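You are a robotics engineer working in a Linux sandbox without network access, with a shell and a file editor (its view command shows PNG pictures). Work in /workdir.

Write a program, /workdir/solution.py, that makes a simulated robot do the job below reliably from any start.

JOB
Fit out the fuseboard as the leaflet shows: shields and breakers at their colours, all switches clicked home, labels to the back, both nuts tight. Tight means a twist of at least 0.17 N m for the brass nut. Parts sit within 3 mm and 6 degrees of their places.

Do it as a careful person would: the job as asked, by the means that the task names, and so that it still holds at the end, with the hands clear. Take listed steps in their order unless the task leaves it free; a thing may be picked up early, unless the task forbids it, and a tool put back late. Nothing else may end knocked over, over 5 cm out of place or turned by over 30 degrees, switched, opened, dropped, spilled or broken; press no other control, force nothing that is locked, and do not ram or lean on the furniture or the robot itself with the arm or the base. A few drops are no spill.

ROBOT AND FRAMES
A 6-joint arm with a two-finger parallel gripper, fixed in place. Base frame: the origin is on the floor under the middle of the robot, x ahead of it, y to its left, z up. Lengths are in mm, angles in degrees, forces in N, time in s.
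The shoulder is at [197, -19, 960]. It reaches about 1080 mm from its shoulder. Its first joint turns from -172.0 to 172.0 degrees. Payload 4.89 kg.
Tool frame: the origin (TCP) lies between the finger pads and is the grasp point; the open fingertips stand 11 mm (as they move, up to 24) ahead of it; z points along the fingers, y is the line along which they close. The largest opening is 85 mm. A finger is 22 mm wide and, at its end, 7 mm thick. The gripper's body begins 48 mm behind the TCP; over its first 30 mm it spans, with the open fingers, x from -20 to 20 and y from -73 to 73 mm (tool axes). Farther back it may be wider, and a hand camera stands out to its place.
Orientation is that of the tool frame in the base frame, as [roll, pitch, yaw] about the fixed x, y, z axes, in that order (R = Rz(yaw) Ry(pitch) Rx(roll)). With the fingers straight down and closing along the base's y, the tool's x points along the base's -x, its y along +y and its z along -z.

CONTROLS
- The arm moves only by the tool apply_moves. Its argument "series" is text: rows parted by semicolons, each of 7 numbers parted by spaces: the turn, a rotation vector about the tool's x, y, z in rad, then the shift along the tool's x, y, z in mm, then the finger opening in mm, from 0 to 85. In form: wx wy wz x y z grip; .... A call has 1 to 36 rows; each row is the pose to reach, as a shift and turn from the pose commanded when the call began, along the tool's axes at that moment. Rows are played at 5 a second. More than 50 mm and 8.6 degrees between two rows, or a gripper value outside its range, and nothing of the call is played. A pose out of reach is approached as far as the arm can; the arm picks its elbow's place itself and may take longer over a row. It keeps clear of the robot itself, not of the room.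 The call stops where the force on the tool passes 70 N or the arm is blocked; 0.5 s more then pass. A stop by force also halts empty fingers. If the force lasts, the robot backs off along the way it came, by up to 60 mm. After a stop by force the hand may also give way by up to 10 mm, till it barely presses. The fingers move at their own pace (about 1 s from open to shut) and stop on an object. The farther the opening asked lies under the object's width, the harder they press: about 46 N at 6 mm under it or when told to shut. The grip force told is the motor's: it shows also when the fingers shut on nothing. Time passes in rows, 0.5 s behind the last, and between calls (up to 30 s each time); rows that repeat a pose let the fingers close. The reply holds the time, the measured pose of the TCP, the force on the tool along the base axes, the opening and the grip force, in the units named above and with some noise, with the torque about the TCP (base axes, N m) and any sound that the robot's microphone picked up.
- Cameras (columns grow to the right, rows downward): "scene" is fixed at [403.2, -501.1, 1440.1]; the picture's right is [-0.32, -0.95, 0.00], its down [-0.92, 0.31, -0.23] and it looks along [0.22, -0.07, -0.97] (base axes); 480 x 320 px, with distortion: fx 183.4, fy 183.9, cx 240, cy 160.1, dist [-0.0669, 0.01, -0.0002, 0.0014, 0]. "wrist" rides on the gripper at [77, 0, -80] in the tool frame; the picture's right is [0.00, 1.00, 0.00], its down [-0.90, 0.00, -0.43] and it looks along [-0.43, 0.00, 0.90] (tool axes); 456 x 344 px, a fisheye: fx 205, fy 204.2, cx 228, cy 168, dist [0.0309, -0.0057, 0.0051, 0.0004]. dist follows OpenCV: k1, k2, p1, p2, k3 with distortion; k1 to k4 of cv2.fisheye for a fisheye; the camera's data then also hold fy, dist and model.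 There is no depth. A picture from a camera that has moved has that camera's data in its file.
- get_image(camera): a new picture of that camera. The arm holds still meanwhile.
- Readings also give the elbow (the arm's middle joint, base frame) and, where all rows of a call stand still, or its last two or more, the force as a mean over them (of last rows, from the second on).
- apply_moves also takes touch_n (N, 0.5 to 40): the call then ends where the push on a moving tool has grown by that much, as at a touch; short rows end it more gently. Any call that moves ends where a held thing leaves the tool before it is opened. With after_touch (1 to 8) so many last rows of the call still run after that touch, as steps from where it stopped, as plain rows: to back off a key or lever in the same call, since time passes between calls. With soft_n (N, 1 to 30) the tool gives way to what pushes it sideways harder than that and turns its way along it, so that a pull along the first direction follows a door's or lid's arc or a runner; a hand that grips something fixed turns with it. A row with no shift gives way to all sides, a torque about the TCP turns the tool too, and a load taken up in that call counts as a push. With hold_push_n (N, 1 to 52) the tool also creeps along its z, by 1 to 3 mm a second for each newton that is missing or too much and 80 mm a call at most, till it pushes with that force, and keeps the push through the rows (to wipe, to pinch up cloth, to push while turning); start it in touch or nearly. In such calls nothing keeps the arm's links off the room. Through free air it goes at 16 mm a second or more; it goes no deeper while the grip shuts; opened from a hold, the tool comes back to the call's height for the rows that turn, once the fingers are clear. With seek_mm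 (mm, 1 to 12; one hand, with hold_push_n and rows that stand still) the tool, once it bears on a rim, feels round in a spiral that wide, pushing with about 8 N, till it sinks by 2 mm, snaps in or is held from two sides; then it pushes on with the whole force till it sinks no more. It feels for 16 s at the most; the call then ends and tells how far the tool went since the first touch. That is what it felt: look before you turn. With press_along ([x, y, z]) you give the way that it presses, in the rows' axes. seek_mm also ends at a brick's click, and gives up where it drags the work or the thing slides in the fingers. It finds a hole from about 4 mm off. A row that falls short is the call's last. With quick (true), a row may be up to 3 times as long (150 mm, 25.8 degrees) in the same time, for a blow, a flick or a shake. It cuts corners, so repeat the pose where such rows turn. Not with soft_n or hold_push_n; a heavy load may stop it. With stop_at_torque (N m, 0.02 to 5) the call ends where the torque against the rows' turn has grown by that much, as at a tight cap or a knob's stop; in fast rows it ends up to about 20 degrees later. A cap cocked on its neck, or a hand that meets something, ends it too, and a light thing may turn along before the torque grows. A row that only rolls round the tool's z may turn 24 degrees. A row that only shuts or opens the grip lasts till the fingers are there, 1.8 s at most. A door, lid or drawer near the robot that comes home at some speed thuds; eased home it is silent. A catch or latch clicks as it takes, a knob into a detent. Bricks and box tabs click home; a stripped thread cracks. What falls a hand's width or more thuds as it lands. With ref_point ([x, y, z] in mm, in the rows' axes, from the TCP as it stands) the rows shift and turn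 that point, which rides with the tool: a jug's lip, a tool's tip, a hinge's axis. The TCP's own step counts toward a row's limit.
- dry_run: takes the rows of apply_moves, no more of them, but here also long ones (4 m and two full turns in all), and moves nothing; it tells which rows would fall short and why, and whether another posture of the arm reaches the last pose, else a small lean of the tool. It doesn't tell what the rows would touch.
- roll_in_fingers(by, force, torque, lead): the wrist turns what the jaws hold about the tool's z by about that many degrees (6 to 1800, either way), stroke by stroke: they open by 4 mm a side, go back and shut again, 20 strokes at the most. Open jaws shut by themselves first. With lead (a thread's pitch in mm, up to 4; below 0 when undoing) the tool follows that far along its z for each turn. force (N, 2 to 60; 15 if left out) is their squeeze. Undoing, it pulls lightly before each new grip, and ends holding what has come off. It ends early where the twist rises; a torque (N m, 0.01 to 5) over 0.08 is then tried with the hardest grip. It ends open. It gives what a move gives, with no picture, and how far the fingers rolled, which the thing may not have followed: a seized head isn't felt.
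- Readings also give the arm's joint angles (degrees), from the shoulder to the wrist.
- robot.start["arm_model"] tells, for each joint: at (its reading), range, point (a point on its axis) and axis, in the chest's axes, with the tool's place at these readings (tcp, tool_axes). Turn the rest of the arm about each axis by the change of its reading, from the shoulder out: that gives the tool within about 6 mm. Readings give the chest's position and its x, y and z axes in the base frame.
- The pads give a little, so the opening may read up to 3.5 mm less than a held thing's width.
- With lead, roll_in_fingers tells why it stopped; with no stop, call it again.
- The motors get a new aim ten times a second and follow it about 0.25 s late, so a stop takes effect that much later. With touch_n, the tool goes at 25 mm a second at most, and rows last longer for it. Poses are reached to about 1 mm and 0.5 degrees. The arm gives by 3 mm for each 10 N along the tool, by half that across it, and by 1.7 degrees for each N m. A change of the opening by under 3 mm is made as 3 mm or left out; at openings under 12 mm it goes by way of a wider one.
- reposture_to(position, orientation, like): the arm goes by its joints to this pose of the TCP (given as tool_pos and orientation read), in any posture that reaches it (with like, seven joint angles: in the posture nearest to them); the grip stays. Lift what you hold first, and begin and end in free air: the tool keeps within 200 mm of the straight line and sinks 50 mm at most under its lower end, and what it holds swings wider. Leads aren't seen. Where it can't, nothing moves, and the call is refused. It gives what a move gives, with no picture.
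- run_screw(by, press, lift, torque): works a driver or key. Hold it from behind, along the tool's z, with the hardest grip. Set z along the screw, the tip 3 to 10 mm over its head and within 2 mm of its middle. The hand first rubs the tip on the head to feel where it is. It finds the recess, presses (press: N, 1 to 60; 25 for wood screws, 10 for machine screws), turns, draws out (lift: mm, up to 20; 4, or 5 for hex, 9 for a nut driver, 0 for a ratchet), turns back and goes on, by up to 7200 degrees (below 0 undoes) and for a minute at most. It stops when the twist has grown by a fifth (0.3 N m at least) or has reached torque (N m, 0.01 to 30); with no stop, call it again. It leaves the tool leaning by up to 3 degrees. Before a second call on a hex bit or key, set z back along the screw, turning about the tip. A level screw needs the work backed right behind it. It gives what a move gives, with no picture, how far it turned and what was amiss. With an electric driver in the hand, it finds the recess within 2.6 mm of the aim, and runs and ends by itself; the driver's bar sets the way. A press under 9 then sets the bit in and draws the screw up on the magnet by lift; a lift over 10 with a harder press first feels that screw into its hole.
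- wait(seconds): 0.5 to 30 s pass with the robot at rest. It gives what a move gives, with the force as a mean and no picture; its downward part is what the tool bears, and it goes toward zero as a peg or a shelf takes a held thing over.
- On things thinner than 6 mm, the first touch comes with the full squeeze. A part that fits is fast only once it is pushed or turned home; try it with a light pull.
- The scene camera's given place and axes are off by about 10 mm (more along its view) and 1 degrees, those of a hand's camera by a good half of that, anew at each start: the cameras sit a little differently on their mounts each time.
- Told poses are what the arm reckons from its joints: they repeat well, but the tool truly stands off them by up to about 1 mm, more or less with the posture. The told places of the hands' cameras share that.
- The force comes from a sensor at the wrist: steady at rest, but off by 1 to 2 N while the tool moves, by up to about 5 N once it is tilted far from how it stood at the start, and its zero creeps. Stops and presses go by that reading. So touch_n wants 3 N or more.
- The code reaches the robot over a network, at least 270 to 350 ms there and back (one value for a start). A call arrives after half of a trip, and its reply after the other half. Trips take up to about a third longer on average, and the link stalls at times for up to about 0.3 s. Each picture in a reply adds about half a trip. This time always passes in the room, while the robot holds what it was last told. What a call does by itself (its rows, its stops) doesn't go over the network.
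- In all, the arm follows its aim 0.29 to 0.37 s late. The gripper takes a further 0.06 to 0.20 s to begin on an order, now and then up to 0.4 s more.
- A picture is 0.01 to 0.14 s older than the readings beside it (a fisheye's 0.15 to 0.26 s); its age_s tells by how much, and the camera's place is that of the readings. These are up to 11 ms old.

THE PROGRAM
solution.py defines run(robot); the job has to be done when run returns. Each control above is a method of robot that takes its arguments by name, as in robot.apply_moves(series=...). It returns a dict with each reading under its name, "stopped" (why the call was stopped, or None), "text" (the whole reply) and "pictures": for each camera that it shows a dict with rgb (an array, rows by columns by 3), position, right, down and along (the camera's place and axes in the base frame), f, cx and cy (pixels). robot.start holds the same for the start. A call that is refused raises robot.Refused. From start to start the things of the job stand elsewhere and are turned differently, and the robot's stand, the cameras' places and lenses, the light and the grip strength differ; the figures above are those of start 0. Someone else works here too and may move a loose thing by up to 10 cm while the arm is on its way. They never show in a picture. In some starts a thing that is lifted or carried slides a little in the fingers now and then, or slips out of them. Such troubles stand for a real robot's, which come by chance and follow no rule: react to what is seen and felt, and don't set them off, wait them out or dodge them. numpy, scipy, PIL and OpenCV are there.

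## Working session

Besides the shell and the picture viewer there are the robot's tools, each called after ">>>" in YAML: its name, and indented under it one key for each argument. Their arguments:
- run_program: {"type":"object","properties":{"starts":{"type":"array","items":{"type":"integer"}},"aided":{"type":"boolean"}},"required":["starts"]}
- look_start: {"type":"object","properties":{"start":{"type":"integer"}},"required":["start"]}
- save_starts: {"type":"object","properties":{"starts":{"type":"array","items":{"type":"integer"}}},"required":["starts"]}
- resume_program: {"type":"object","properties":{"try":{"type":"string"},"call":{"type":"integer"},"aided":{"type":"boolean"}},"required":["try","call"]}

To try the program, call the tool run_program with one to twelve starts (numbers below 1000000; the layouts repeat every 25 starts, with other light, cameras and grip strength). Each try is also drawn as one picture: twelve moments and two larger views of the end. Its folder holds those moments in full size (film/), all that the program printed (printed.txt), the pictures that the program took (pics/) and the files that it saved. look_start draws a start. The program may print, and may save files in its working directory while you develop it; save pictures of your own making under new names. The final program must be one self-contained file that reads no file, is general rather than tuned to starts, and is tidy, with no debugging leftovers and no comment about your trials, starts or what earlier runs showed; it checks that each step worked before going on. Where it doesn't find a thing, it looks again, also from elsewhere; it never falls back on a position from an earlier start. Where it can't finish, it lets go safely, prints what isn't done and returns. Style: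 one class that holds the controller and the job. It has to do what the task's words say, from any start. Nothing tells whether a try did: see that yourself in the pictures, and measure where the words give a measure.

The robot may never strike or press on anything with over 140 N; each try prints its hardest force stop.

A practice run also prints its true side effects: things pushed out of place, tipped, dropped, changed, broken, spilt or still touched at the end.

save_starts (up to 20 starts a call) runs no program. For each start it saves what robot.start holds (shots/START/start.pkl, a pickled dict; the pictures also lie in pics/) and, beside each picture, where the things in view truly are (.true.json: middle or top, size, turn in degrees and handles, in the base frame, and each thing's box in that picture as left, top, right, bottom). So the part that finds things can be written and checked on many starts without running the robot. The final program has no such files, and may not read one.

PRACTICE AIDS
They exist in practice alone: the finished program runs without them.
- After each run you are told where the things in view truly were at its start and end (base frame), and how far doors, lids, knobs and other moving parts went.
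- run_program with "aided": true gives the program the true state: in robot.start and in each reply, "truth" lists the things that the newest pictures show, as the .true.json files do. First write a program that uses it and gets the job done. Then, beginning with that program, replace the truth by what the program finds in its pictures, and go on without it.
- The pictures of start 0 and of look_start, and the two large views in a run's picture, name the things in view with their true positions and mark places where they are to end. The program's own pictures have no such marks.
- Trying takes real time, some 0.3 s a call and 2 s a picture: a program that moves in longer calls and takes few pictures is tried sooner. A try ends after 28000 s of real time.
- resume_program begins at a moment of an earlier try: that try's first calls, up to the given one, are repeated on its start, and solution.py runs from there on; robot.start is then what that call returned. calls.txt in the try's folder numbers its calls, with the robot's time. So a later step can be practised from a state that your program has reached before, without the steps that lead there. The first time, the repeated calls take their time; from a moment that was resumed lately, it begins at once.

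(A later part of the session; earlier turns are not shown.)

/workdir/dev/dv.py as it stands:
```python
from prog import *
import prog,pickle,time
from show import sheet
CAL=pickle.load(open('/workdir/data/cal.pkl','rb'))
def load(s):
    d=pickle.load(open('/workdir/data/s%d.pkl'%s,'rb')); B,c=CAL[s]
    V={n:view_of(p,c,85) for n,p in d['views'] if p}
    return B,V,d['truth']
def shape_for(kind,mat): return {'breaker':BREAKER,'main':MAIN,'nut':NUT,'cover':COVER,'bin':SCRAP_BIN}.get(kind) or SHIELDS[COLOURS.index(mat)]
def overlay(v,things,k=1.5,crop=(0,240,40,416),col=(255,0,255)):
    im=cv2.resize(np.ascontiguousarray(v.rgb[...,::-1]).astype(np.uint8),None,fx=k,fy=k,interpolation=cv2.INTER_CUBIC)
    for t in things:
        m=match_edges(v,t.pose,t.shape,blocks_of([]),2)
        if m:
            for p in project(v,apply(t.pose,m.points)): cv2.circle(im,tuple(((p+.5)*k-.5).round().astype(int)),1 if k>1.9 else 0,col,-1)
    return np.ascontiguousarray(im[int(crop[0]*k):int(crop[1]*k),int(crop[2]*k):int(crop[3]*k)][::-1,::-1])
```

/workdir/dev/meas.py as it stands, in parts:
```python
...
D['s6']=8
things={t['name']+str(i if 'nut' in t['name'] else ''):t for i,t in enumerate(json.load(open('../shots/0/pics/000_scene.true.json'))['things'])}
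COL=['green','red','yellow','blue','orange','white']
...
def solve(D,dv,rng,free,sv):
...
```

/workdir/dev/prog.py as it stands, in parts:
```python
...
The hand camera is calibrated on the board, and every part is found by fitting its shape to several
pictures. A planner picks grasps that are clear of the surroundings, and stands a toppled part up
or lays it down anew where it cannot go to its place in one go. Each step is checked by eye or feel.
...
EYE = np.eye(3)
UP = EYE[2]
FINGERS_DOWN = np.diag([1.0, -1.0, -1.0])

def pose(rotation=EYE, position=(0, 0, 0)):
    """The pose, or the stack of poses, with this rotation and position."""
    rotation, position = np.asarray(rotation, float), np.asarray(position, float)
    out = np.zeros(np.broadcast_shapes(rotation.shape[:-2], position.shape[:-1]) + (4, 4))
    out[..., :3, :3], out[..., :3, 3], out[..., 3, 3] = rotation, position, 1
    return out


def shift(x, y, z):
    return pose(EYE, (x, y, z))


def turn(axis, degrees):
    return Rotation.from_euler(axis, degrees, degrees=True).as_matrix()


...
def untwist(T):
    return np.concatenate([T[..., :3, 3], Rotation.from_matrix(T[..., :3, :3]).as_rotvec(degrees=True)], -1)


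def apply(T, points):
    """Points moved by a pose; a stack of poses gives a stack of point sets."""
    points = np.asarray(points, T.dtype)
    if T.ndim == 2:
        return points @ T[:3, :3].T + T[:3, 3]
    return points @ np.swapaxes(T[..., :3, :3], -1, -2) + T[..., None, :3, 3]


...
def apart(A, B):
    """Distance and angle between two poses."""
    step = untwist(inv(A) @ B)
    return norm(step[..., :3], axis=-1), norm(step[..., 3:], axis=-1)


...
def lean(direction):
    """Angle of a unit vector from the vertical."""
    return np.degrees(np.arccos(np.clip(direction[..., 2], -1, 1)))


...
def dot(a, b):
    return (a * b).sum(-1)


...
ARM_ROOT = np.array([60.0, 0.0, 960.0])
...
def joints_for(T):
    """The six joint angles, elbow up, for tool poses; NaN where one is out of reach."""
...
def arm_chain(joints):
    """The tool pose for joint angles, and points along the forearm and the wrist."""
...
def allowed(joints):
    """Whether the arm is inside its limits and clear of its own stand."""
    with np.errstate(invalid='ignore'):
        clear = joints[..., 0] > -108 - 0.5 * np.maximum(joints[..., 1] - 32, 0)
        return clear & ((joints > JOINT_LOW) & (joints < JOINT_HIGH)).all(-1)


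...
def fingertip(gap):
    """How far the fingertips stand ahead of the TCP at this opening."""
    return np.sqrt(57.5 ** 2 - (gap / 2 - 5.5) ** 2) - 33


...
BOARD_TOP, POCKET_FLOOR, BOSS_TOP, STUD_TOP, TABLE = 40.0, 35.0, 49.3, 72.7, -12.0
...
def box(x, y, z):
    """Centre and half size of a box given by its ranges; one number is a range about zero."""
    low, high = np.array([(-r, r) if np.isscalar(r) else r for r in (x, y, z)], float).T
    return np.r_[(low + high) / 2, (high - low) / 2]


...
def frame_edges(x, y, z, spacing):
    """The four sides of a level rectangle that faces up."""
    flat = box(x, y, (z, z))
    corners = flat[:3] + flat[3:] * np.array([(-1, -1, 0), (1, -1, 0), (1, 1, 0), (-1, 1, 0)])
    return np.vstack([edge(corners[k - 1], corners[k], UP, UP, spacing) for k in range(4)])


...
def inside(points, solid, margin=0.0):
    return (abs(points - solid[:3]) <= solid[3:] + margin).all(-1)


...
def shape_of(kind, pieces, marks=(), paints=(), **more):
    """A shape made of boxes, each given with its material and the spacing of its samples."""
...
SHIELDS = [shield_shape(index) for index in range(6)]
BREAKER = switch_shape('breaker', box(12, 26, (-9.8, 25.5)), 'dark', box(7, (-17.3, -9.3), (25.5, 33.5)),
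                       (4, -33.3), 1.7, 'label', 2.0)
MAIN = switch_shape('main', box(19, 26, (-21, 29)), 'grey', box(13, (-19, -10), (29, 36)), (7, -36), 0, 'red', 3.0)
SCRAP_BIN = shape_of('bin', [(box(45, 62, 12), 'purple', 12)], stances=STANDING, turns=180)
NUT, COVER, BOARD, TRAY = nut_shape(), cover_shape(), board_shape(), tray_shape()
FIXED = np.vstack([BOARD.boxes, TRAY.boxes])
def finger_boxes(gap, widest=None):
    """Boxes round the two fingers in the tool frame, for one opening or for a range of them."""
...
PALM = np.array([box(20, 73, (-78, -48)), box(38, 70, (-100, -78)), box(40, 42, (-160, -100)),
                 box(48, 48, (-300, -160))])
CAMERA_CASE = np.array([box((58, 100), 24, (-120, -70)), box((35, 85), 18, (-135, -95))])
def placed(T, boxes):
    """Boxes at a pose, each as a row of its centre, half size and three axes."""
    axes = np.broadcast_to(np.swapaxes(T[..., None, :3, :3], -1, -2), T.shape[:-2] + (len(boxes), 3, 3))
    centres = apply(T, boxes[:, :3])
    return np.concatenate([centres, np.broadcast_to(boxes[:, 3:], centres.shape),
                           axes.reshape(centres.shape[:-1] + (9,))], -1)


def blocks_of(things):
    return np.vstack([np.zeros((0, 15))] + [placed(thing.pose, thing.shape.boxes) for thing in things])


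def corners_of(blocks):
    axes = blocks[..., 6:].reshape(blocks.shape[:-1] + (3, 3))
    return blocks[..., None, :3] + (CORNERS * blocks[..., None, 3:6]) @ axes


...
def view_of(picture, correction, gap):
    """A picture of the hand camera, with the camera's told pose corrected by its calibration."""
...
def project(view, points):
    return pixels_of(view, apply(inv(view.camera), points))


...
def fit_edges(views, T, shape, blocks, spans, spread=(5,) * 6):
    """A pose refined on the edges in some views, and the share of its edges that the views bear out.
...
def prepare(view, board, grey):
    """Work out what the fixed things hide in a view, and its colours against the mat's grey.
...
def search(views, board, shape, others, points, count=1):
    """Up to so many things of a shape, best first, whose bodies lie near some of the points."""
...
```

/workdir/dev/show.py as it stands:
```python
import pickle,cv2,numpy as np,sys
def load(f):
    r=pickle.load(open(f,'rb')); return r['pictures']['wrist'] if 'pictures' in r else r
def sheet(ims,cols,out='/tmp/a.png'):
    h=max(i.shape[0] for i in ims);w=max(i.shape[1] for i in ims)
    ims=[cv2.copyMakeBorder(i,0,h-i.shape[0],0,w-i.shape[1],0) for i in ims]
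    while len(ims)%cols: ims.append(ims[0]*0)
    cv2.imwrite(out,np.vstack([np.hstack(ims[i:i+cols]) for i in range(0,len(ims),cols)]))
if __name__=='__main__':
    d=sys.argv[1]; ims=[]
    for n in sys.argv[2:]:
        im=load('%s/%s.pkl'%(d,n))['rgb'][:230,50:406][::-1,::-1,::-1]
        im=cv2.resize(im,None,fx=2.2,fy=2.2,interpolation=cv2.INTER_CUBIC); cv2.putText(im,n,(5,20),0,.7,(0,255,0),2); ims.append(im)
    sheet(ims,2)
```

```bash
cd /workdir/dev; python - <<'E'
from dv import *
import os,json
print(os.listdir('../shots')[:30]); print(os.listdir('../shots/0'))
ims=[]
for s in (0,3,5,10,16,23):
    B,V,tr=load(s)
    st=pickle.load(open('../shots/%d/start.pkl'%s,'rb')); p=st['pictures']['scene']
    R=np.array([p['right'],p['down'],p['along']])
    def pr(X):
        X=(apply(B,np.array(X,float))-p['position'])@R.T
        K=np.array([[p['f'],0,p['cx']],[0,p['fy'],p['cy']],[0,0,1]])
        return cv2.projectPoints(X,np.zeros(3),np.zeros(3),K,np.array(p['dist']))[0][:,0]
    k=1.4
    im=cv2.resize(np.ascontiguousarray(p['rgb'][...,::-1]),None,fx=k,fy=k,interpolation=cv2.INTER_CUBIC)
    for x in range(-800,401,100):
        for y in range(-200,401,100):
            q=pr([(x,y,-12)])[0]*k
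            cv2.circle(im,tuple(q.astype(int)),2,(0,0,255) if x==-500 or y==200 else (255,0,0),-1)
    cv2.putText(im,str(s),(5,20),0,.6,(0,255,0),2)
    ims.append(im); print(s,apply(inv(B),ARM_ROOT).round())
sheet(ims,3)
E
```

```text
['3', '23', '8', '5', '17', '26', '21', '9', '2', '11', '25', '13', '6', '14', '19', '24', '7', '0', '22', '20', '10', '18', '15', '12', '16', '50', '4', '1']
['start.pkl', 'pics']
0 [-183. -692.  209.]
3 [-133. -692.  209.]
5 [-131. -692.  209.]
10 [ -84. -642.  209.]
16 [ -83. -692.  209.]
23 [-183. -691.  210.]
```

View /tmp/a.png

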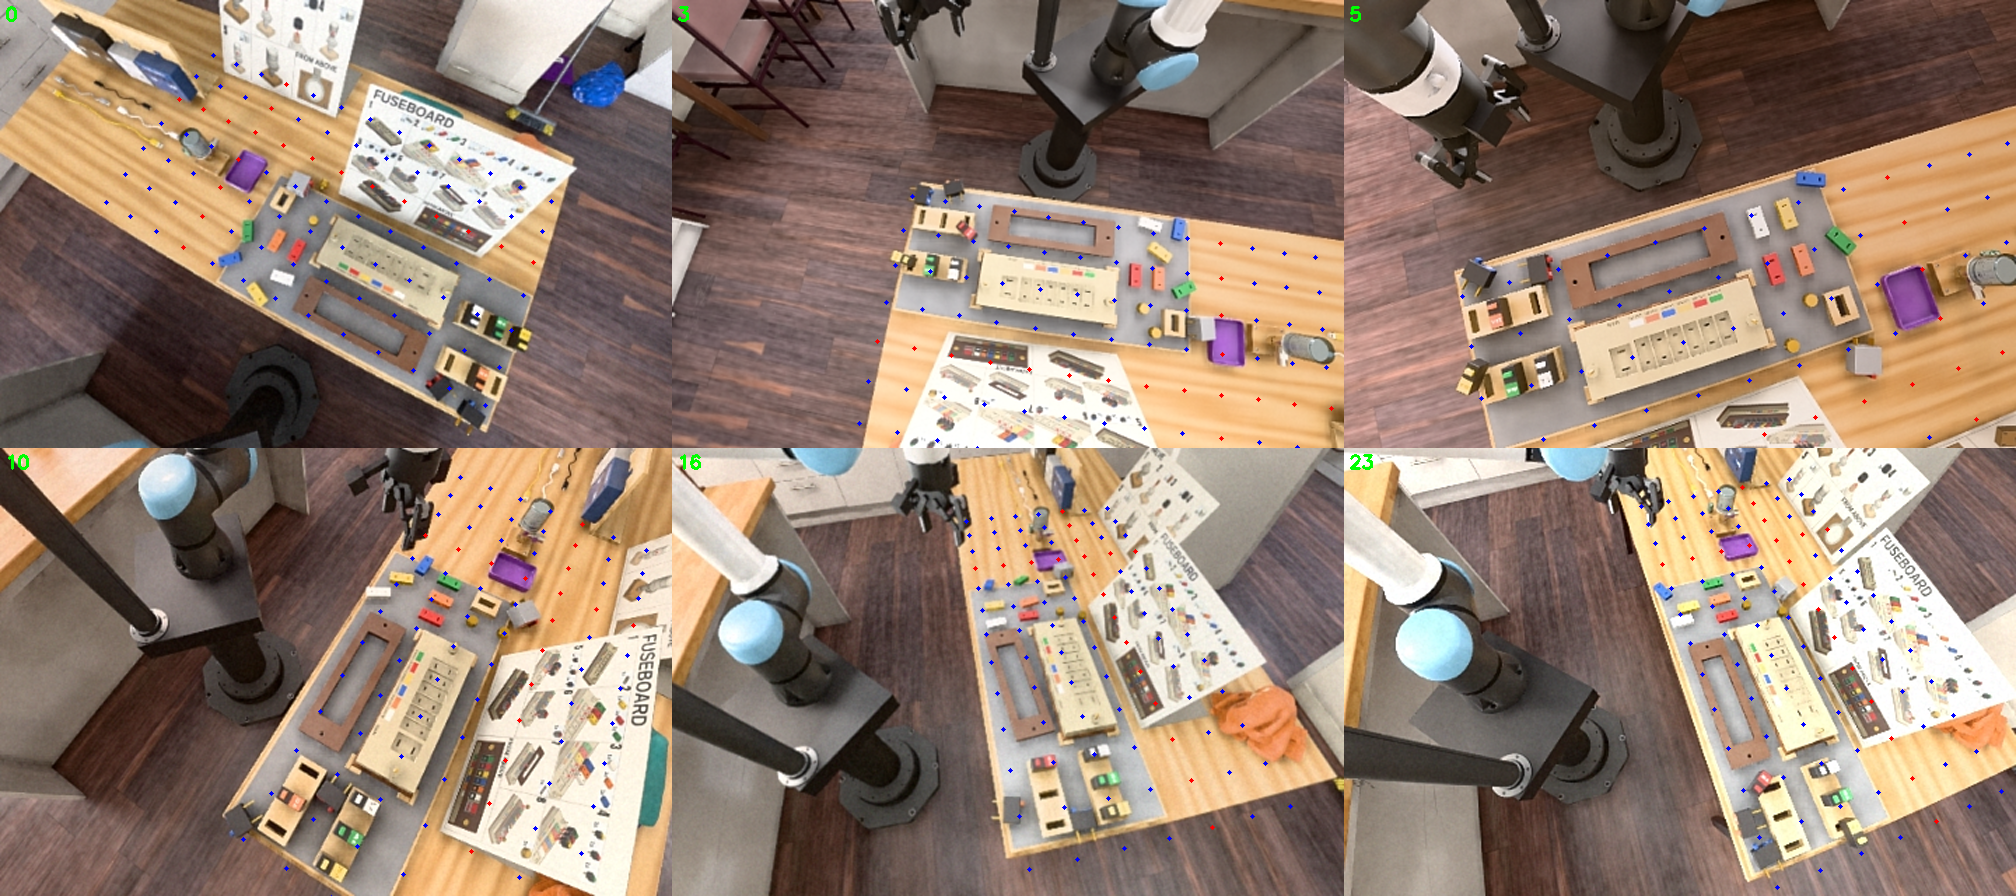

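```bash
cd /workdir; cat runs/010_start0/solution.py; cat runs/010_start0/log.txt | cut -c1-330; cat runs/009_start0/solution.py | tail -40;  cat runs/009_start0/log.txt | cut -c1-260 | tail -22
```

```text
import sys, os
sys.path.insert(0,'/workdir/dev')
from ex import *
def run(robot):
    a=Ex(robot); a.log=open('log.txt','w'); say=a.say; say('start')
    a.go(P(22,0,150),grip=50); a.sync()
    z=6+tip(20)
    y=-161+38.85
    a.go(P(0,y,150),P(0,y,z-1),grip=45); a.go(a.cmd,grip=0,hold=0); say('shut')
    a.go(P(0,y,z+10),step=5,hold=3); say('lift'); a.shot('c0')
    a.go(P(0,y,150),P(0,38.85,150),step=30,hold=3); say('over'); a.shot('c1')
    a.go(P(0,38.85,94+tip(20)),hold=3); say('low'); a.shot('c2')
    a.go(P(0,38.85,86+tip(20)),step=2,hold=3); say('low'); a.shot('c3')
    a.go(a.cmd,grip=27,hold=3); say('open'); a.go(P(0,38.85,150)); a.shot('c4')
    a.go(P(0,0,200),grip=50); a.shot('c5')
    s=(inv(B)@[588,-474,761,1])[:3]
    a.go(P(s[0],s[1],150),P(s[0],s[1],7+tip(25))); a.go(a.cmd,grip=0,hold=0); say('shut')
    z=62+7+tip(25)
    a.go(P(s[0],s[1],150),P(-148,0,150),P(-148,0,z+16)); say('over'); a.shot('n0')
    a.go(P(-148,0,z+5),step=1,hold=3,touch_n=4); say('touch %.1f'%z); a.sync()
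    a.go(a.cmd,hold=2,hold_push_n=6,seek_mm=3); say('seek'); a.sync()
    for k in range(6):
        a.last=robot.roll_in_fingers(by=720,force=15,torque=.25,lead=1.0); say('roll'); a.sync()
        if k==0: a.shot('n1')
    a.shot('n2')
start t292 [ 21.4  -0.4 139.1] [-0.2  0.6  0.1] F [-0.1 -0.1 -0.4] M [-0.   -0.03 -0.01] g 68.0 0.1
shut t298 [ 1.000e-01 -1.217e+02  2.910e+01] [ 0.2 -0.3 -0.3] F [-0.1 -0.2  0.5] M [ 0.08 -0.21  0.06] g 21.2 45.5
lift t300 [  -0.  -121.7   40.4] [ 0.4 -0.2 -0.4] F [-0.3 -0.1 -2.2] M [ 0.06 -0.06 -0.02] g 21.2 46.1
over t304 [-1.000e-01  3.930e+01  1.497e+02] [-0.  -0.1 -0.4] F [-0.3 -0.2 -1.9] M [ 0.16  0.01 -0.01] g 21.2 45.3
low t306 [ -0.3  39.7 118.6] [-0.  -0.1 -0.4] F [-0.   0.3 -1.7] M [ 0.05 -0.02  0.  ] g 21.2 45.9
low t309 [ -0.2  39.6 110.2] [-0.  -0.1 -0.4] F [-0.4  0.  -1.5] M [ 0.03 -0.08  0.02] g 21.2 45.5
open t312 [1.000e-01 3.900e+01 1.104e+02] [-0.  -0.1 -0.4] F [-0.6  0.1  0.3] M [-0.02 -0.11  0.  ] g 27.6 0.1
shut t321 [-222.2   17.1   30. ] [-0.  -0.1 -0.4] F [-0.   0.1  0.5] M [ 0.01 -0.04  0.01] g 24.4 45.8
over t323 [-147.6    0.3  108.6] [-0.  -0.1 -0.4] F [-0.1  0.1 -0.1] M [ 0.01 -0.03 -0.03] g 24.4 45.7
touch 93.1 t327 [-147.5    0.4   97.6] [-0.1 -0.1 -0.4] F [-0.2 -0.7 -0.1] M [ 0.01 -0.13  0.  ] g 24.4 45.5 stopped in row 13: the force on the tool changed by as much as was asked; the commanded pose now lies on the row's line, as far along as the tool got
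seek t332 [-147.6    0.3   97.5] [ 0.3 -0.1 -0.4] F [-0.4 -2.   6.1] M [ 0.03 -0.11 -0.01] g 24.4 45.6 the tool went since the first touch: [-0.1, 0.1, -0.1] stopped in row 3: it sank and bears again, or is held from two sides; the commanded pose is now the measured one
roll t376 [-148.2    0.5   95.6] [   1.1    0.  -179.6] F [-0.2 -0.1 -0. ] M [-0.01 -0.05  0.  ] g 36.0 0.1 fingers rolled: 720.0 strokes: 5
roll t430 [-148.1    0.6   93. ] [   1.7   -1.6 -179.3] F [ 0.1 -0.   0.2] M [-0.03  0.    0.  ] g 37.2 0.1 fingers rolled: 720.0 strokes: 5
roll t485 [-148.4    0.6   92. ] [   1.6   -2.  -179.3] F [-0.2  0.   0.1] M [-0.   -0.03  0.  ] g 36.0 0.1 fingers rolled: 720.0 strokes: 5
roll t499 [-148.4    0.4   92.1] [ -2.2   1.  165.2] F [-0.  -0.1  0.6] M [ 0.03 -0.   -0.04] g 36.0 0.1 fingers rolled: 7.0 strokes: 2 stopped: the twist at the wrist rose to the torque asked for
roll t512 [-148.4    0.4   92.2] [ -2.2   0.6 162.9] F [ 0.2 -0.2  0.2] M [0.04 0.05 0.01] g 36.0 0.0 fingers rolled: 0.0 strokes: 2 stopped: the twist at the wrist rose to the torque asked for
roll t525 [-148.4    0.4   92.3] [ -2.2   0.4 159.9] F [-0.1 -0.2  0.1] M [ 0.04 -0.02 -0.01] g 36.0 0.1 fingers rolled: 0.0 strokes: 2 stopped: the twist at the wrist rose to the torque asked for
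import sys, os
sys.path.insert(0,'/workdir/dev')
from ex import *
def run(robot):
    a=Ex(robot); a.log=open('log.txt','w'); say=a.say
    a.go(P(0,0,250,60),P(0,0,200))
    o=[]
    for k in range(24):
        r=a.go(P(k*.15,0,200),hold=0); o.append(((inv(B)@pose_of(r))[:3,3].round(1).tolist(),r['joint angles']))
    print(*o,sep='\n',file=open('steps.txt','w'))
    SH=[([618,-297],30),([526.4,-408.1],0),([451,-281],66),([559.5,-232.2],-46),([567.8,-365.9],0),([471,-355],101)]
    OFF=[(0,0),(1.5,0),(0,1.5),(-2,-1.5),(2.5,2),(-1,0)]
    z=35+7+tip(58)
    for i,((p,yaw),(dx,dy)) in enumerate(zip(SH,OFF)):
        s=(inv(B)@[*p,758.3,1])[:3]; x=-98+30*i
        if yaw<-40: yaw+=180
        a.go(P(s[0],s[1],110,yaw/2),P(s[0],s[1],100,yaw),P(s[0],s[1],7+tip(58),yaw),grip=72); a.go(a.cmd,grip=0,hold=0); say('shut')
        a.go(P(s[0],s[1],110,yaw),P(x,0,110),P(x+dx,dy,z+8)); say('over'); a.shot('hs%d'%i)
        a.go(P(x+dx,dy,z-1.5),step=2,hold=3); say('in %.1f %.1f (%.1f)'%(dx,dy,z))
        if (inv(B)@pose_of(a.last))[2,3]>z+1.5: a.go(a.cmd,hold=2,hold_push_n=10,seek_mm=4); say('seek'); a.sync()
        a.go(a.cmd,grip=72,hold=0); a.go(P(x,0,120))
    a.shot('shields')
    z=84.5-18+tip(52)
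    for i,p,(dx,dy) in ((0,(286.5,-24),(0,0)),(2,(346.5,-24),(0,1.8)),(4,(286.5,-144),(2.5,-1.5)),(5,(226.5,-24),(-2,1))):
        x=-98+30*i
        a.go(P(*p,150),P(*p,61.5-18+tip(52)),grip=68); a.go(a.cmd,grip=0,hold=0); say('shut')
        a.go(P(*p,160),P(x,0,160),P(x+dx,dy,z+27)); say('over'); a.shot('hb%d'%i)
        a.go(P(x+dx,dy,z+18),step=2,hold=3); say('in %.1f %.1f (%.1f)'%(dx,dy,z+18))
        if (inv(B)@pose_of(a.last))[2,3]>z+20.5: a.go(a.cmd,hold=2,hold_push_n=10,seek_mm=4); say('seek'); a.sync()
        M=inv(B)@pose_of(a.last); x,y=M[:2,3]
        a.go(P(x,y,z),step=3,hold=3); say('down')
        if i<3:
            for d in (-6,-12,-16,-20,-24):
                a.go(P(x,y,z+d),step=2,hold=3); say('push %.1f'%(z+d))
                if 'click' in a.last['text']: break
        else:
            a.go(a.cmd,hold=10,hold_push_n=50); say('hold'); a.sync()
        a.go(P(x,y,z),hold=3); say('back'); a.go(P(x,y,z+2),hold=3); say('pull'); a.go(P(x,y,z))
        a.go(a.cmd,grip=68,hold=0); a.go(P(x,0,160))
    a.shot('breakers')
push 81.2 t240 [-37.3   0.5  87.9] [ 0.3 -0.1 -0.1] F [-0.7 -2.6 14.7] M [-0.14  0.1   0.02] g 52.0 44.1
push 75.2 t243 [-37.3   0.   86.8] [ 0.1 -0.  -0.1] F [-2.  -5.3 26.4] M [-0.3   0.15  0.01] g 52.0 44.2 heard: snap
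push 71.2 t245 [-37.3   0.1  86.8] [ 0.1 -0.1 -0.1] F [-2.9 -6.6 33.5] M [-0.41  0.14 -0.01] g 52.0 44.7
push 67.2 t247 [-37.3   0.1  86.6] [ 0.3 -0.2 -0.1] F [-3.9 -9.2 41.4] M [-0.39  0.13 -0.01] g 52.0 44.9
push 63.2 t249 [-37.1   0.5  82.9] [ 0.3 -0.3 -0.1] F [-3.7 -9.4 42.4] M [-0.38  0.   -0.03] g 52.0 44.9
back t250 [-37.1   0.5  83. ] [ 0.3 -0.2 -0.1] F [ 0.1  0.5 -6.3] M [ 0.06 -0.16  0.01] g 52.0 43.6
pull t252 [-36.8   0.4  83.8] [ 0.3 -0.  -0.1] F [  0.9  -0.4 -15. ] M [ 0.07 -0.04  0.01] g 52.0 44.1
shut t264 [ 286.  -144.2   64.1] [ 0.2 -0.  -0. ] F [ 0.  -0.5  0.5] M [0.02 0.01 0.01] g 52.0 44.8
over t267 [ 24.7  -1.5 113.9] [ 0.2 -0.  -0. ] F [-0.4  0.3 -0.5] M [-0.03 -0.07  0.02] g 52.0 44.3
in 2.5 -1.5 (105.2) t270 [ 24.5  -1.8 110.3] [ 0.2  0.1 -0. ] F [-1.2 -2.  10. ] M [-0.11  0.03  0.02] g 52.0 45.0
seek t278 [21.6 -0.2 88.7] [ 1.4 -0.6  0. ] F [-0.3 -0.7  6.5] M [ 0.02 -0.09  0.02] g 52.0 44.2 the tool went since the first touch: [2.9, 1.0, -21.3] stopped in row 3: it sank and bears again, or is held from two sides; the commanded pose is now the measured
down t279 [22.2  0.4 88.8] [ 0.2 -0.1  0. ] F [-0.3  0.   3.2] M [-0.   -0.04  0.  ] g 52.0 44.9
hold t283 [22.6  0.6 77.3] [ 0.2 -0.5  0. ] F [-3.1 -6.9 35.6] M [-0.38  0.04  0.02] g 52.0 45.0 heard: snap
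back t284 [22.7  0.6 77.2] [ 0.2 -0.4  0. ] F [ 1.9  1.2 21.7] M [-0.11 -0.33  0.04] g 52.0 44.8
pull t286 [22.7  0.6 77.2] [ 0.2 -0.3  0. ] F [ 0.6  1.2 17.4] M [-0.06 -0.42  0.06] g 52.0 44.9
shut t297 [225.4 -24.   41. ] [ 0.2  0.6 -0. ] F [-0.8  2.8  0.5] M [-1.23 -0.01 -0.22] g 60.0 45.8
over t300 [49.7  0.6 93.6] [0.1 0.5 0.1] F [-0.4 -0.1  2.3] M [ 0.09 -0.06  0.02] g 52.0 42.3 heard: thud
in -2.0 1.0 (105.2) t303 [48.6  0.9 91.5] [ 0.4 -0.1  0. ] F [-4.7 -4.2 17.1] M [ 0.18 -0.33 -0.03] g 52.0 42.6
down t306 [47.1  0.8 72.8] [ 0.5 -0.4  0.1] F [-4.5 -2.2 16.1] M [ 0.18 -0.45  0.03] g 52.0 41.8
hold t309 [47.6  0.9 60.4] [-0.  -0.   0.2] F [-6.3 -7.9 39. ] M [-0.6   0.04  0.1 ] g 52.0 42.2
back t311 [49.4  0.5 63.3] [-0.2  0.5 -0.3] F [-0.8 -0.3  1. ] M [ 0.01 -0.12 -0.03] g 52.0 41.2
pull t313 [49.3  0.4 65.1] [-0.2  0.5 -0.3] F [-0.2 -0.1 -0.9] M [ 0.03 -0.04  0.01] g 52.0 41.6
```

```bash
cd /workdir/dev; cat > t_keep.py <<'E'
from dv import *
KEEP=[pose(EYE,(0,0,0))]
blk=np.vstack([placed(pose(),np.array([box((-680,-520),(-20,90),(-12,110)),box((-680,-220),(330,420),(-12,300))])),
   placed(shift(10,135,-12)@pose(turn('x',-30)),np.array([box(215,(0,20),(0,310))]))])
ims=[]
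for s in (0,3,16):
    B,V,tr=load(s)
    g=None;views=[]
    for n,v in V.items():
        if n.startswith('sur') or n in('cal0','cal4'): prepare(v,B,g); g=v.grey; views.append(v)
    G=np.array([(x,y,0) for x in range(-540,-380,8) for y in range(-100,180,8)])
    f=search(views,B,SCRAP_BIN,[],apply(B,G)); print([(round(r.quality,2),untwist(inv(B)@r.pose).round(1)) for r in f[:2]])
    for n in ('sur1','cal6','cal0','cal3'):
        v=V[n]; im=overlay(v,f[:1],1.1,(0,344,0,456))[::-1,::-1].copy()
        for b in blk:
            c=corners_of(b)
            for i in range(8):
                for j in range(i):
                    if bin(i^j).count('1')==1:
                        P=project(v,apply(B,c[i]+np.linspace(0,1,30)[:,None]*(c[j]-c[i])))*1.1
                        cv2.polylines(im,[P.astype(np.int32)],False,(0,0,255),1)
        ims.append(im[::-1,::-1].copy())
sheet(ims,4)
E
python t_keep.py
```

```text
[(np.float64(0.62), array([-474.2,   68.2,    2.4,   -2.4,   -2. , -179.5])), (np.float64(0.53), array([-473.9,   49.8,    3.2,   -2.5,   -1.1, -179.8]))]
[(np.float64(0.47), array([-465.3,   66.9,    5.2,  -11.8,   -2. ,  173.7])), (np.float64(0.46), array([-4.675e+02,  6.890e+01,  2.000e-01,  4.300e+00, -2.000e+00,
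       -1.798e+02]))]
[(np.float64(0.52), array([-4.690e+02,  6.510e+01,  4.100e+00, -1.240e+01,  2.000e-01,
        1.772e+02])), (np.float64(0.5), array([-475.9,   67. ,    2.4,   -4.3,   -4.6, -178.8]))]
```

View /tmp/a.png

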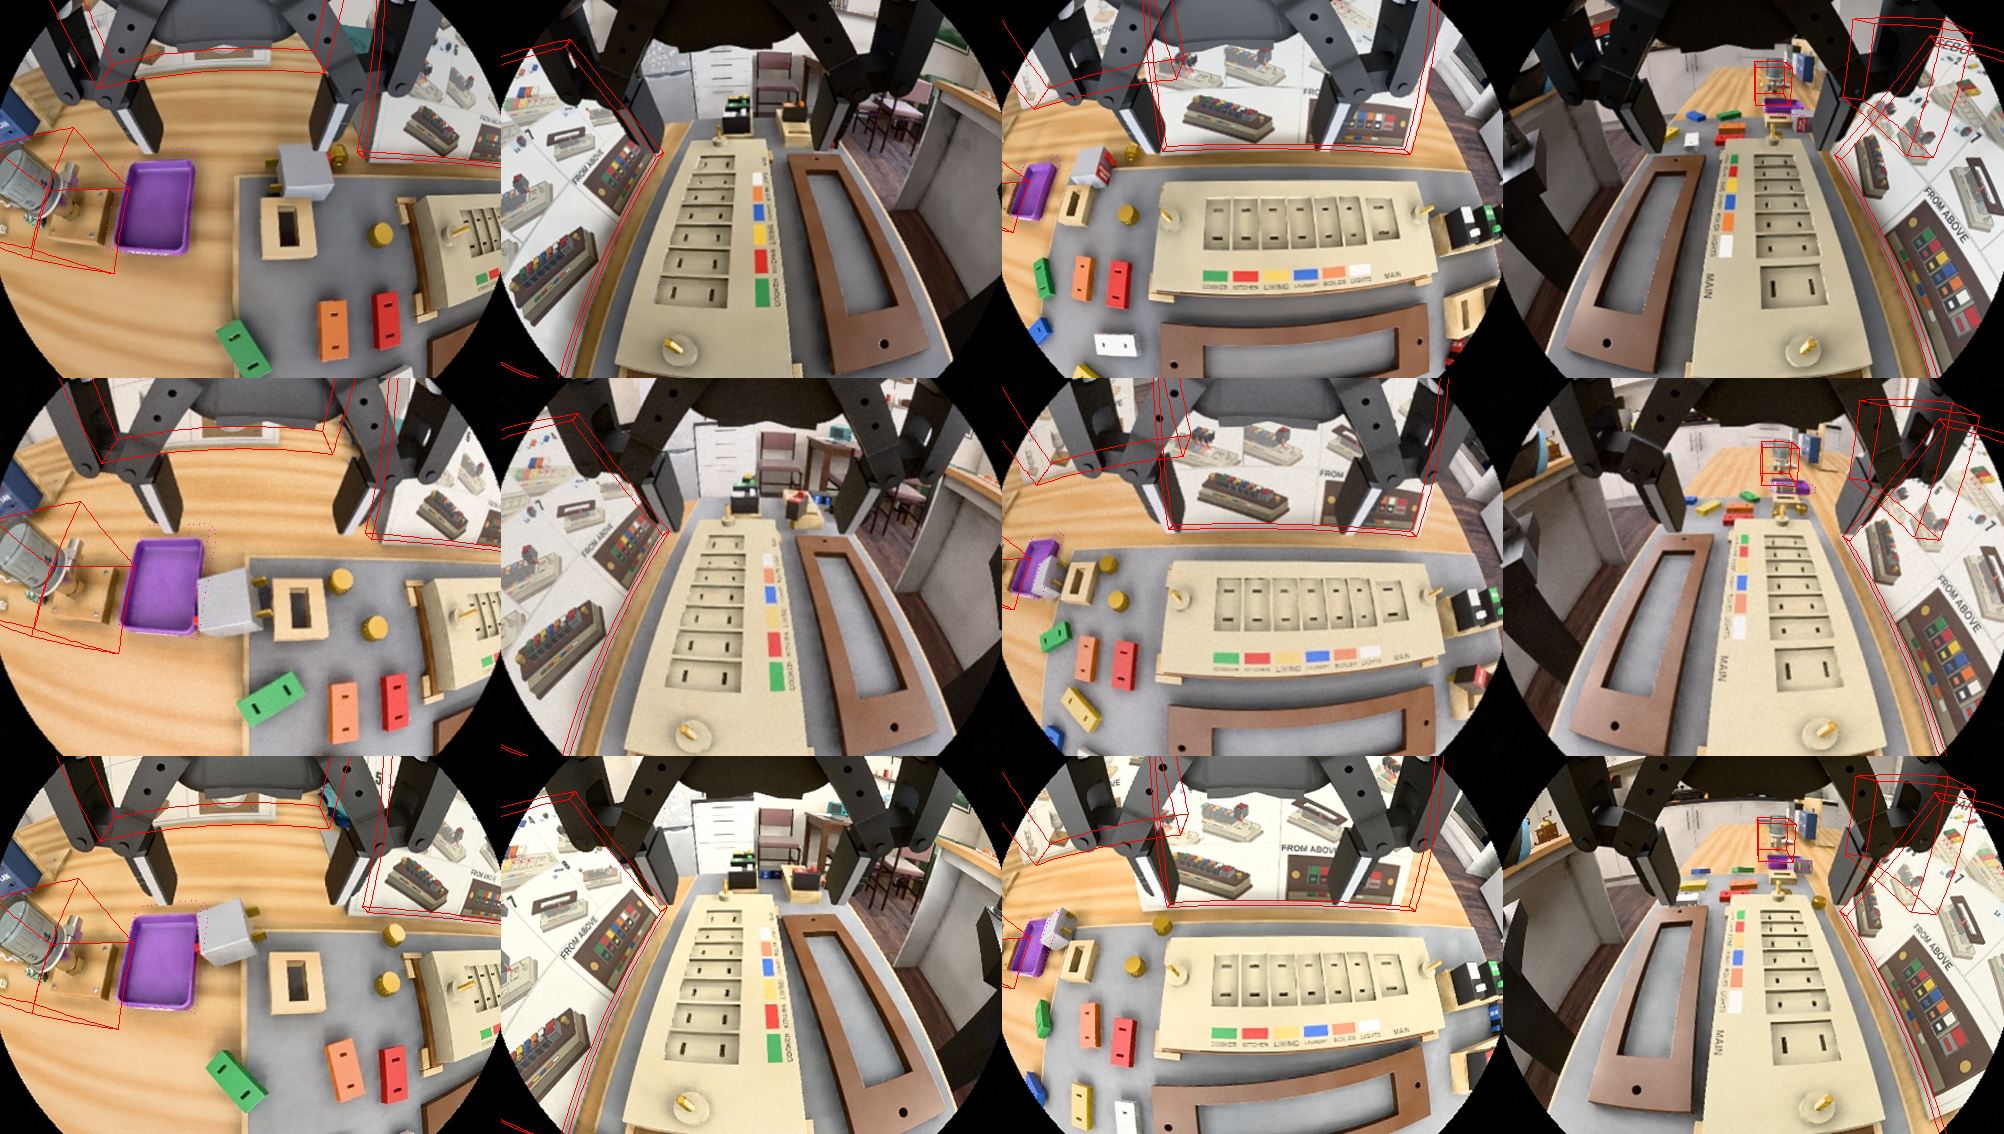

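```bash
cd /workdir/dev; python - <<'E'
from dv import *
def ray(s,px):
    B,V,tr=load(s); p=pickle.load(open('../shots/%d/start.pkl'%s,'rb'))['pictures']['scene']
    K=np.array([[p['f'],0,p['cx']],[0,p['fy'],p['cy']],[0,0,1]])
    u=cv2.undistortPoints(np.array([[px]],float)/1.4,K,np.array(p['dist']))[0,0]
    d=np.r_[u,1]@np.array([p['right'],p['down'],p['along']])
    return apply(inv(B),np.array(p['position'])),B[:3,:3].T@d/norm(d)
def tri(L):
    A=0;b=0
    for s,px in L:
        o,d=ray(s,px); M=EYE-np.outer(d,d); A=A+M; b=b+M@o
    return np.linalg.solve(A,b).round()
print(tri([(0,(372,85)),(16,(511,72)),(23,(514,80))]),tri([(0,(576,160)),(16,(594,215)),(23,(661,244))]))
print('valve top',tri([(0,(195,141)),(3,(1312-672,348)),(5,(1990-1344,268)),(10,(538,512-448)),(16,(1040-672,516-448))]))
print('leaflet2 foot',tri([(0,(335,116)),(16,(1160-672,556-448)),(23,(1826-1344,560-448))]))
for s in (0,3,5,16,24):
    B,V,tr=load(s)
    best=[]
    for hx in (34,37,40,43):
      for hy in (46,49,52,55):
        for hz in (8,11,14):
            sh=shape_of('bin',[(box(hx,hy,hz),'purple',12)])
            sh.edges=frame_edges(hx,hy,hz,6)
            T,q=fit_edges([V[n] for n in ('sur0','sur1','sur2','sur3','cal0')],B@shift(-466,54,hz-12),sh,blocks_of([]),(8,6,4,3,2,1.5),(20,20,.01,.01,.01,10))
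            best.append((round(q,2),hx,hy,hz,untwist(inv(B)@T).round().tolist()))
    print(s,sorted(best)[-2:])
E
```

```text
[-182.  213.  308.] [188. 233. 295.]
valve top [-507.   27.  168.]
leaflet2 foot [-262.  259.  136.]
0 [(np.float64(0.86), 43, 55, 11, [-470.0, 63.0, -1.0, -0.0, 0.0, 0.0]), (np.float64(0.89), 43, 46, 11, [-470.0, 54.0, -1.0, -0.0, 0.0, -0.0])]
3 [(np.float64(0.71), 43, 55, 11, [-470.0, 58.0, -1.0, 0.0, -0.0, -1.0]), (np.float64(0.72), 43, 52, 11, [-470.0, 61.0, -1.0, 0.0, -0.0, -1.0])]
5 [(np.float64(0.83), 43, 46, 11, [-470.0, 54.0, -1.0, -0.0, 0.0, -0.0]), (np.float64(0.83), 43, 55, 11, [-470.0, 59.0, -1.0, 0.0, 0.0, -0.0])]
16 [(np.float64(0.75), 43, 49, 11, [-472.0, 57.0, -1.0, -0.0, -0.0, -0.0]), (np.float64(0.77), 43, 55, 11, [-472.0, 59.0, -1.0, 0.0, -0.0, -0.0])]
24 [(np.float64(0.75), 43, 55, 11, [-470.0, 58.0, -1.0, 0.0, -0.0, -1.0]), (np.float64(0.76), 43, 52, 11, [-470.0, 60.0, -1.0, 0.0, -0.0, -1.0])]
```

```bash
cd /workdir/dev; python - <<'E'
from dv import *
for s in (0,1,5,7,13,25,50):
    st=pickle.load(open('../shots/%d/start.pkl'%s,'rb')); p=st['pictures']['wrist']
    T=pose(turn('xyz',st['orientation']),st['tool_pos']); v=view_of(p,pose(),85)
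    print(s,untwist(inv(T)@v.tool).round(2),joints_for(T).round(),st['joint angles'],CAL[s%25][1][:3,3].round(1))
print(st.keys())
E
cat > p5_planning.py <<'E'


# --------------------------------------------------------------------------------------- planning

# What the hand has to keep out of besides the job's things: the table top, the neighbours on the
# bench to the left of the tray and behind it, and the leaflet that leans behind the board.
BENCH = np.array([box(900, 600, (-60, TABLE)), box((-515, -426), (3, 115), (TABLE, 12)),
                  box((-700, -515), (-5, 105), (TABLE, 25)), box((-700, -555), (-20, 110), (TABLE, 150)),
                  box((-700, -210), (300, 450), (TABLE, 330))])
LEAFLET_FOOT, LEAFLET = pose(turn('x', -15), (10, 135, TABLE)), box(215, (0, 120), (0, 340))[None]
STANDOFF, MOST_LEAN, AMPLE = 65.0, 62.0, 6.0
HAND_BODY = np.vstack([PALM + (0, 0, 0, 2, 2, 2), CAMERA_CASE + (0, 0, 0, 4, 4, 4)])
HALF_TURNS = pose(turn('z', [[0], [180]]))


def furniture(board):
    return np.vstack([placed(board, np.vstack([FIXED, BENCH])), placed(board @ LEAFLET_FOOT, LEAFLET)])


def separation(a, b):
    """How far apart paired blocks are at the least; below zero where they overlap."""
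    own, theirs = a[:, 6:].reshape(-1, 3, 3), b[:, 6:].reshape(-1, 3, 3)
    across = np.cross(own[:, :, None], theirs[:, None]).reshape(-1, 9, 3)
    axes = np.concatenate([own, theirs, across / np.maximum(norm(across, axis=2, keepdims=True), 1e-3)], 1)
    spans = sum((abs(axes @ frame.swapaxes(1, 2)) @ half[..., None])[..., 0]
                for frame, half in ((own, a[:, 3:6]), (theirs, b[:, 3:6])))
    gaps = abs(axes @ (a[:, :3] - b[:, :3])[..., None])[..., 0] - spans
    return np.where(dot(axes, axes) > 0.9, gaps, -np.inf).max(1)


def room_of(stacks, obstacles, enough=AMPLE):
    """How far each stack of blocks keeps from the obstacles, up to what is enough."""
    blocks = stacks.reshape(-1, 15).astype(np.float32)
    room, radius = np.full(len(blocks), enough, np.float32), norm(blocks[:, 3:6], axis=1) + enough
    for obstacle in obstacles.astype(np.float32):
        outside = np.maximum(abs((blocks[:, :3] - obstacle[:3]) @ obstacle[6:].reshape(3, 3).T) - obstacle[3:6], 0)
        near = np.flatnonzero(np.einsum('ij,ij->i', outside, outside) < radius ** 2)
        if len(near):
            room[near] = np.minimum(room[near], separation(blocks[near], np.broadcast_to(obstacle, (len(near), 15))))
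    return room.reshape(stacks.shape[:2]).min(1)


def hand_room(tools, boxes, obstacles, enough=AMPLE):
    """The room that the hand and the arm have at some tool poses; far below zero where one is out of reach."""
    joints = joints_for(tools)
    reached, room = allowed(joints), np.full(len(tools), -99.0)
    links = arm_chain(joints[reached])[1]
    arm = np.concatenate([links, np.broadcast_to(np.r_[45, 45, 45, EYE.ravel()], links.shape[:2] + (12,))], -1)
    hand = placed(tools[reached], np.broadcast_to(boxes, (len(tools),) + boxes.shape[-2:])[reached])
    room[reached] = room_of(np.concatenate([hand, arm], 1), obstacles, enough)
    return room


def backed_off(tools, mm=STANDOFF):
    return tools @ shift(0, 0, -mm)


def grasp_room(tools, boxes, obstacles, least):
    """The hand's room at grasps and on the way to them."""
    room = hand_room(tools, boxes, obstacles)
    for mm in (STANDOFF / 3, STANDOFF):
        free = room >= least
        room[free] = np.minimum(room[free], hand_room(backed_off(tools[free], mm), boxes[free], obstacles))
    return room


def hold_table(rows):
    """Ways to hold a part: the tool's pose in the part's frame, the width gripped, the opening to
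    come and go with, the boxes that the hand then fills, and how good a hold it is."""
    poses, width, opening, merit = (np.array(column) for column in zip(*rows))
    boxes = {key: np.vstack([finger_boxes(*key), HAND_BODY]) for key in set(zip(width, opening))}
    return Record(pose=poses, width=width, opening=opening, merit=merit,
                  boxes=np.array([boxes[key] for key in zip(width, opening)]))


def seating_holds(width, tips, headings=(0, 180), y=0.0, spare=(16, 9)):
    """Holds from straight above, with the fingertips at one of some heights on the part."""
    return hold_table([(pose(turn('z', heading) @ FINGERS_DOWN, (0, y, tip + fingertip(width))), width, width + extra,
                        0.1 * extra - rank) for heading in headings for rank, tip in enumerate(tips) for extra in spare])


def free_holds(shape, pinches, least_area):
    """Holds from all round. A pinch is a frame and a box in it that the pads take by its faces along y."""
    pad = np.array([(x, 0, -z) for x in (-9, -4.5, 0, 4.5, 9) for z in range(2, 36, 3)])
    rows = []
    for rank, frame, solid in pinches:
        width, size = 2 * solid[4], norm(solid[[3, 5]])
        ways = pose(turn('y', np.arange(0, 360, 15)[:, None]), solid[:3])
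        slides = pose(EYE, [(x, 0, z) for x in (-7, 0, 7) for z in np.arange(4 - size, size, size / 6)])
        tips = (ways[:, None] @ slides).reshape(-1, 4, 4)
        touch = inside(apply(tips, pad), solid)
        area = 13.5 * touch.sum(1)
        tips, touch, area = tips[area >= least_area], touch[area >= least_area], area[area >= least_area]
        off_centre = norm((apply(tips, pad) * touch[..., None]).sum(1) / touch.sum(1)[:, None] - solid[:3], axis=1)
        merit = np.minimum(area / least_area, 2.5) - off_centre / 8 - rank
        for extra, flip in itertools.product((16, 9), HALF_TURNS):
            tools = backed_off(pose(frame) @ tips @ flip, fingertip(width))
            room = np.minimum(room_of(placed(tools, finger_boxes(width + extra)), placed(pose(), shape.boxes[1:])),
                              room_of(placed(tools, HAND_BODY), placed(pose(), shape.boxes)))
            rows += [(tool, width, width + extra, value + 0.1 * extra) for tool, value in zip(tools[room > 2], merit[room > 2])]
    return hold_table(rows)


def box_pinches(shape):
    """By the ends or the sides of the body; a switch also from its toggle to between its blades."""
    body = shape.boxes[0]
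    pinches = [(0, EYE, body), (0.5, turn('z', 90), body[[0, 1, 2, 4, 3, 5]])]
    if len(shape.boxes) > 1:
        toggle = shape.boxes[1]
        pinches.append((1, turn('x', 90), box(body[3], (body[2] - body[5], toggle[2] + toggle[5]), 12)))
    return pinches


SEATING = {'shield': seating_holds(58, [0]), 'breaker': seating_holds(52, [7.5, 13]), 'main': seating_holds(52, [9, 16]),
           'nut': seating_holds(24.6, [-3.5], range(0, 360, 15)), 'cover': seating_holds(20.3, [-1], y=38.85, spare=[22, 12])}
HANDLING = {shape.kind: free_holds(shape, box_pinches(shape), area) for shape, area in ((SHIELDS[0], 130), (BREAKER, 170), (MAIN, 220))}
HANDLING['nut'] = free_holds(NUT, [(0, turn('z', a), box(2.2, 12.3, (-6.2, 10.5))) for a in range(0, 180, 20)], 40)
HANDLING['cover'] = SEATING['cover']


def moves_for(part, holds, rests, fixed, others, least):
    """Ways to take a part and put it at one of some rests, best first and one for each rest."""
    obstacles = np.vstack([fixed, others])
    lifted = placed(pose(EYE, np.outer((8, 18, 30), UP)) @ part.pose, part.shape.boxes)
    rests = rests[room_of(placed(rests, part.shape.boxes + (0, 0, 12, 0, 0, 11)), others) > -1.5]
    if not len(rests) or room_of(lifted, others).min() < least - 4.5:
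        return
    picks = (part.pose @ HALF_TURNS if part.shape is COVER else part.pose[None])[:, None] @ holds.pose
    hold, picks = np.tile(np.arange(len(holds.pose)), len(picks)), picks.reshape(-1, 4, 4)
    usable = lean(-picks[:, :3, 2]) < MOST_LEAN
    for tried in part.failed:
        mm, degrees = apart(tried, picks)
        usable &= (mm > 5) | (degrees > 20)
    hold, picks = hold[usable], picks[usable]
    room = grasp_room(picks, holds.boxes[hold], obstacles, least)
    hold, picks, room = hold[room >= least], picks[room >= least], room[room >= least]
    leaning = lean(-holds.pose[hold, None, 2:3, 2] * 0 - np.einsum('rj,hj->hr', rests[:, 2, :3], holds.pose[hold, :3, 2])[..., None] * UP)
    merit = (holds.merit[hold] + 0.6 * room - (lean(-picks[:, :3, 2]) / 35) ** 2)[:, None] - (leaning / 35) ** 2
    merit -= norm(rests[:, :3, 3] - part.pose[:3, 3], axis=1) / 250
    order = np.argsort(-merit, axis=None)
    order, offered = order[leaning.ravel()[order] < MOST_LEAN], set()
    for batch in (order[:250], order[250:2000:5], order[2000::len(order) // 500 + 1]):
        pick, rest = np.unravel_index(batch, merit.shape)
        puts = rests[rest] @ holds.pose[hold[pick]]
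        space = grasp_room(puts, holds.boxes[hold[pick]], obstacles, least)
        wrist = abs(joints_for(puts) - joints_for(picks[pick]))[:, 5] + abs(joints_for(puts)[:, 5]) / 2
        value = np.where(space >= least, merit[pick, rest] + 0.6 * space - wrist / 150, -np.inf)
        for k in np.argsort(-value)[:np.isfinite(value).sum()]:
            if rest[k] not in offered:
                offered.add(rest[k])
                h = hold[pick[k]]
                yield Record(part=part, rest=rests[rest[k]], hold=holds.pose[h], grasp=inv(part.pose) @ picks[pick[k]],
                             width=holds.width[h], opening=holds.opening[h], merit=value[k])
E
```

```text
0 [-0.8 -1.  -0.1  0.   0.   0. ] [-98.   5.  95. 100.  90. -98.] [-97.8, 5.0, 0.0, 95.0, 100.0, 90.0, -97.8] [-6.2 -0.9 -6.9]
1 [-0.68 -0.95 -0.18 -0.03  0.09  0.07] [-67.  10.  89.  99.  90. -67.] [-66.6, 9.6, 0.0, 89.4, 99.0, 90.0, -66.6] [  4.9  -3.2 -13.1]
5 [-0.87 -0.77 -0.27 -0.07 -0.05 -0.05] [-99.  -7. 115. 108.  90. -99.] [-99.1, -6.8, 0.0, 114.6, 107.9, 90.0, -99.0] [-0.7  0.9 -3.5]
7 [-0.59 -1.17  0.01  0.01  0.11 -0.03] [-53.   8. 101. 109.  90. -53.] [-53.3, 7.9, 0.0, 101.0, 108.9, 89.9, -53.4] [ 4.7 -1.8 -6. ]
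13 [-0.81 -1.1  -0.31 -0.    0.07  0.15] [-83.  -8. 117. 109.  90. -83.] [-82.7, -7.6, 0.0, 116.6, 109.0, 90.0, -82.6] [  4.6  -1.4 -11.9]
25 [-0.72 -1.03 -0.03  0.05  0.27 -0.06] [-88. -11. 108.  97.  90. -88.] [-87.8, -11.4, 0.0, 108.1, 96.8, 90.0, -87.8] [-6.2 -0.9 -6.9]
50 [-0.74 -1.01 -0.44  0.05  0.04  0.03] [-54.   3.  95.  98.  90. -54.] [-53.6, 3.2, 0.0, 95.2, 98.4, 90.0, -53.6] [-6.2 -0.9 -6.9]
dict_keys(['stopped', 'text', 'time', 'tool_pos', 'orientation', 'contact_force', 'wrist_torque', 'finger_gap', 'gripper_force', 'joint angles', 'elbow', 'chest position', 'chest axes', 'pictures', 'arm_model'])
```

```bash
cd /workdir/dev; python - <<'E'
from dv import *
st=pickle.load(open('../shots/0/start.pkl','rb')); p=st['pictures']['wrist']
print(st['tool_pos'],{k:v for k,v in p.items() if k!='rgb'})
B=pose(turn('z',-135),[305,-506,751.3])@shift(0,161,0)
for n,r in (('c0',(0,-121.7,40.4)),('c1',(-.1,39.3,149.7)),('c2',(-.3,39.7,118.6)),('c3',(-.2,39.6,110.2)),('n0',(-147.6,.3,108.6)),('n2',(-148.4,.4,92.3))):
    d=pickle.load(open('../runs/010_start0/%s.pkl'%n,'rb')); v=view_of(d['pictures']['wrist'],pose(),85)
    e=v.tool[:3,3]-apply(B,np.array(r,float))
    print(n,e.round(2),(v.tool[:3,:3].T@e).round(2))
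print(d.keys(),d['text'])
E
```

```text
[121.9, -536.3, 1073.4] {'position': array([  45.7, -537.3, 1153.5]), 'right': array([0., 1., 0.]), 'down': array([ 0.9024, -0.    ,  0.431 ]), 'along': array([ 0.431 , -0.    , -0.9024]), 'f': 205.0, 'cx': 228.0, 'cy': 168.0, 'fy': 204.2, 'dist': array([ 0.0309, -0.0057,  0.0051,  0.0004]), 'model': 'fisheye', 'age_s': 0.23}
c0 [ 1.26 -0.31  0.41] [-0.68 -1.11 -0.4 ]
c1 [ 1.18 -0.13  0.37] [-0.75 -0.92 -0.37]
c2 [0.87 0.01 0.07] [-0.63 -0.61 -0.07]
c3 [ 1.23 -0.18  0.3 ] [-0.75 -0.99 -0.3 ]
n0 [ 1.35 -0.03  0.41] [-0.94 -0.97 -0.41]
n2 [-1.04  0.87  0.27] [-0.59 -1.23 -0.26]
dict_keys(['stopped', 'text', 'taken', 'pictures']) taken
```

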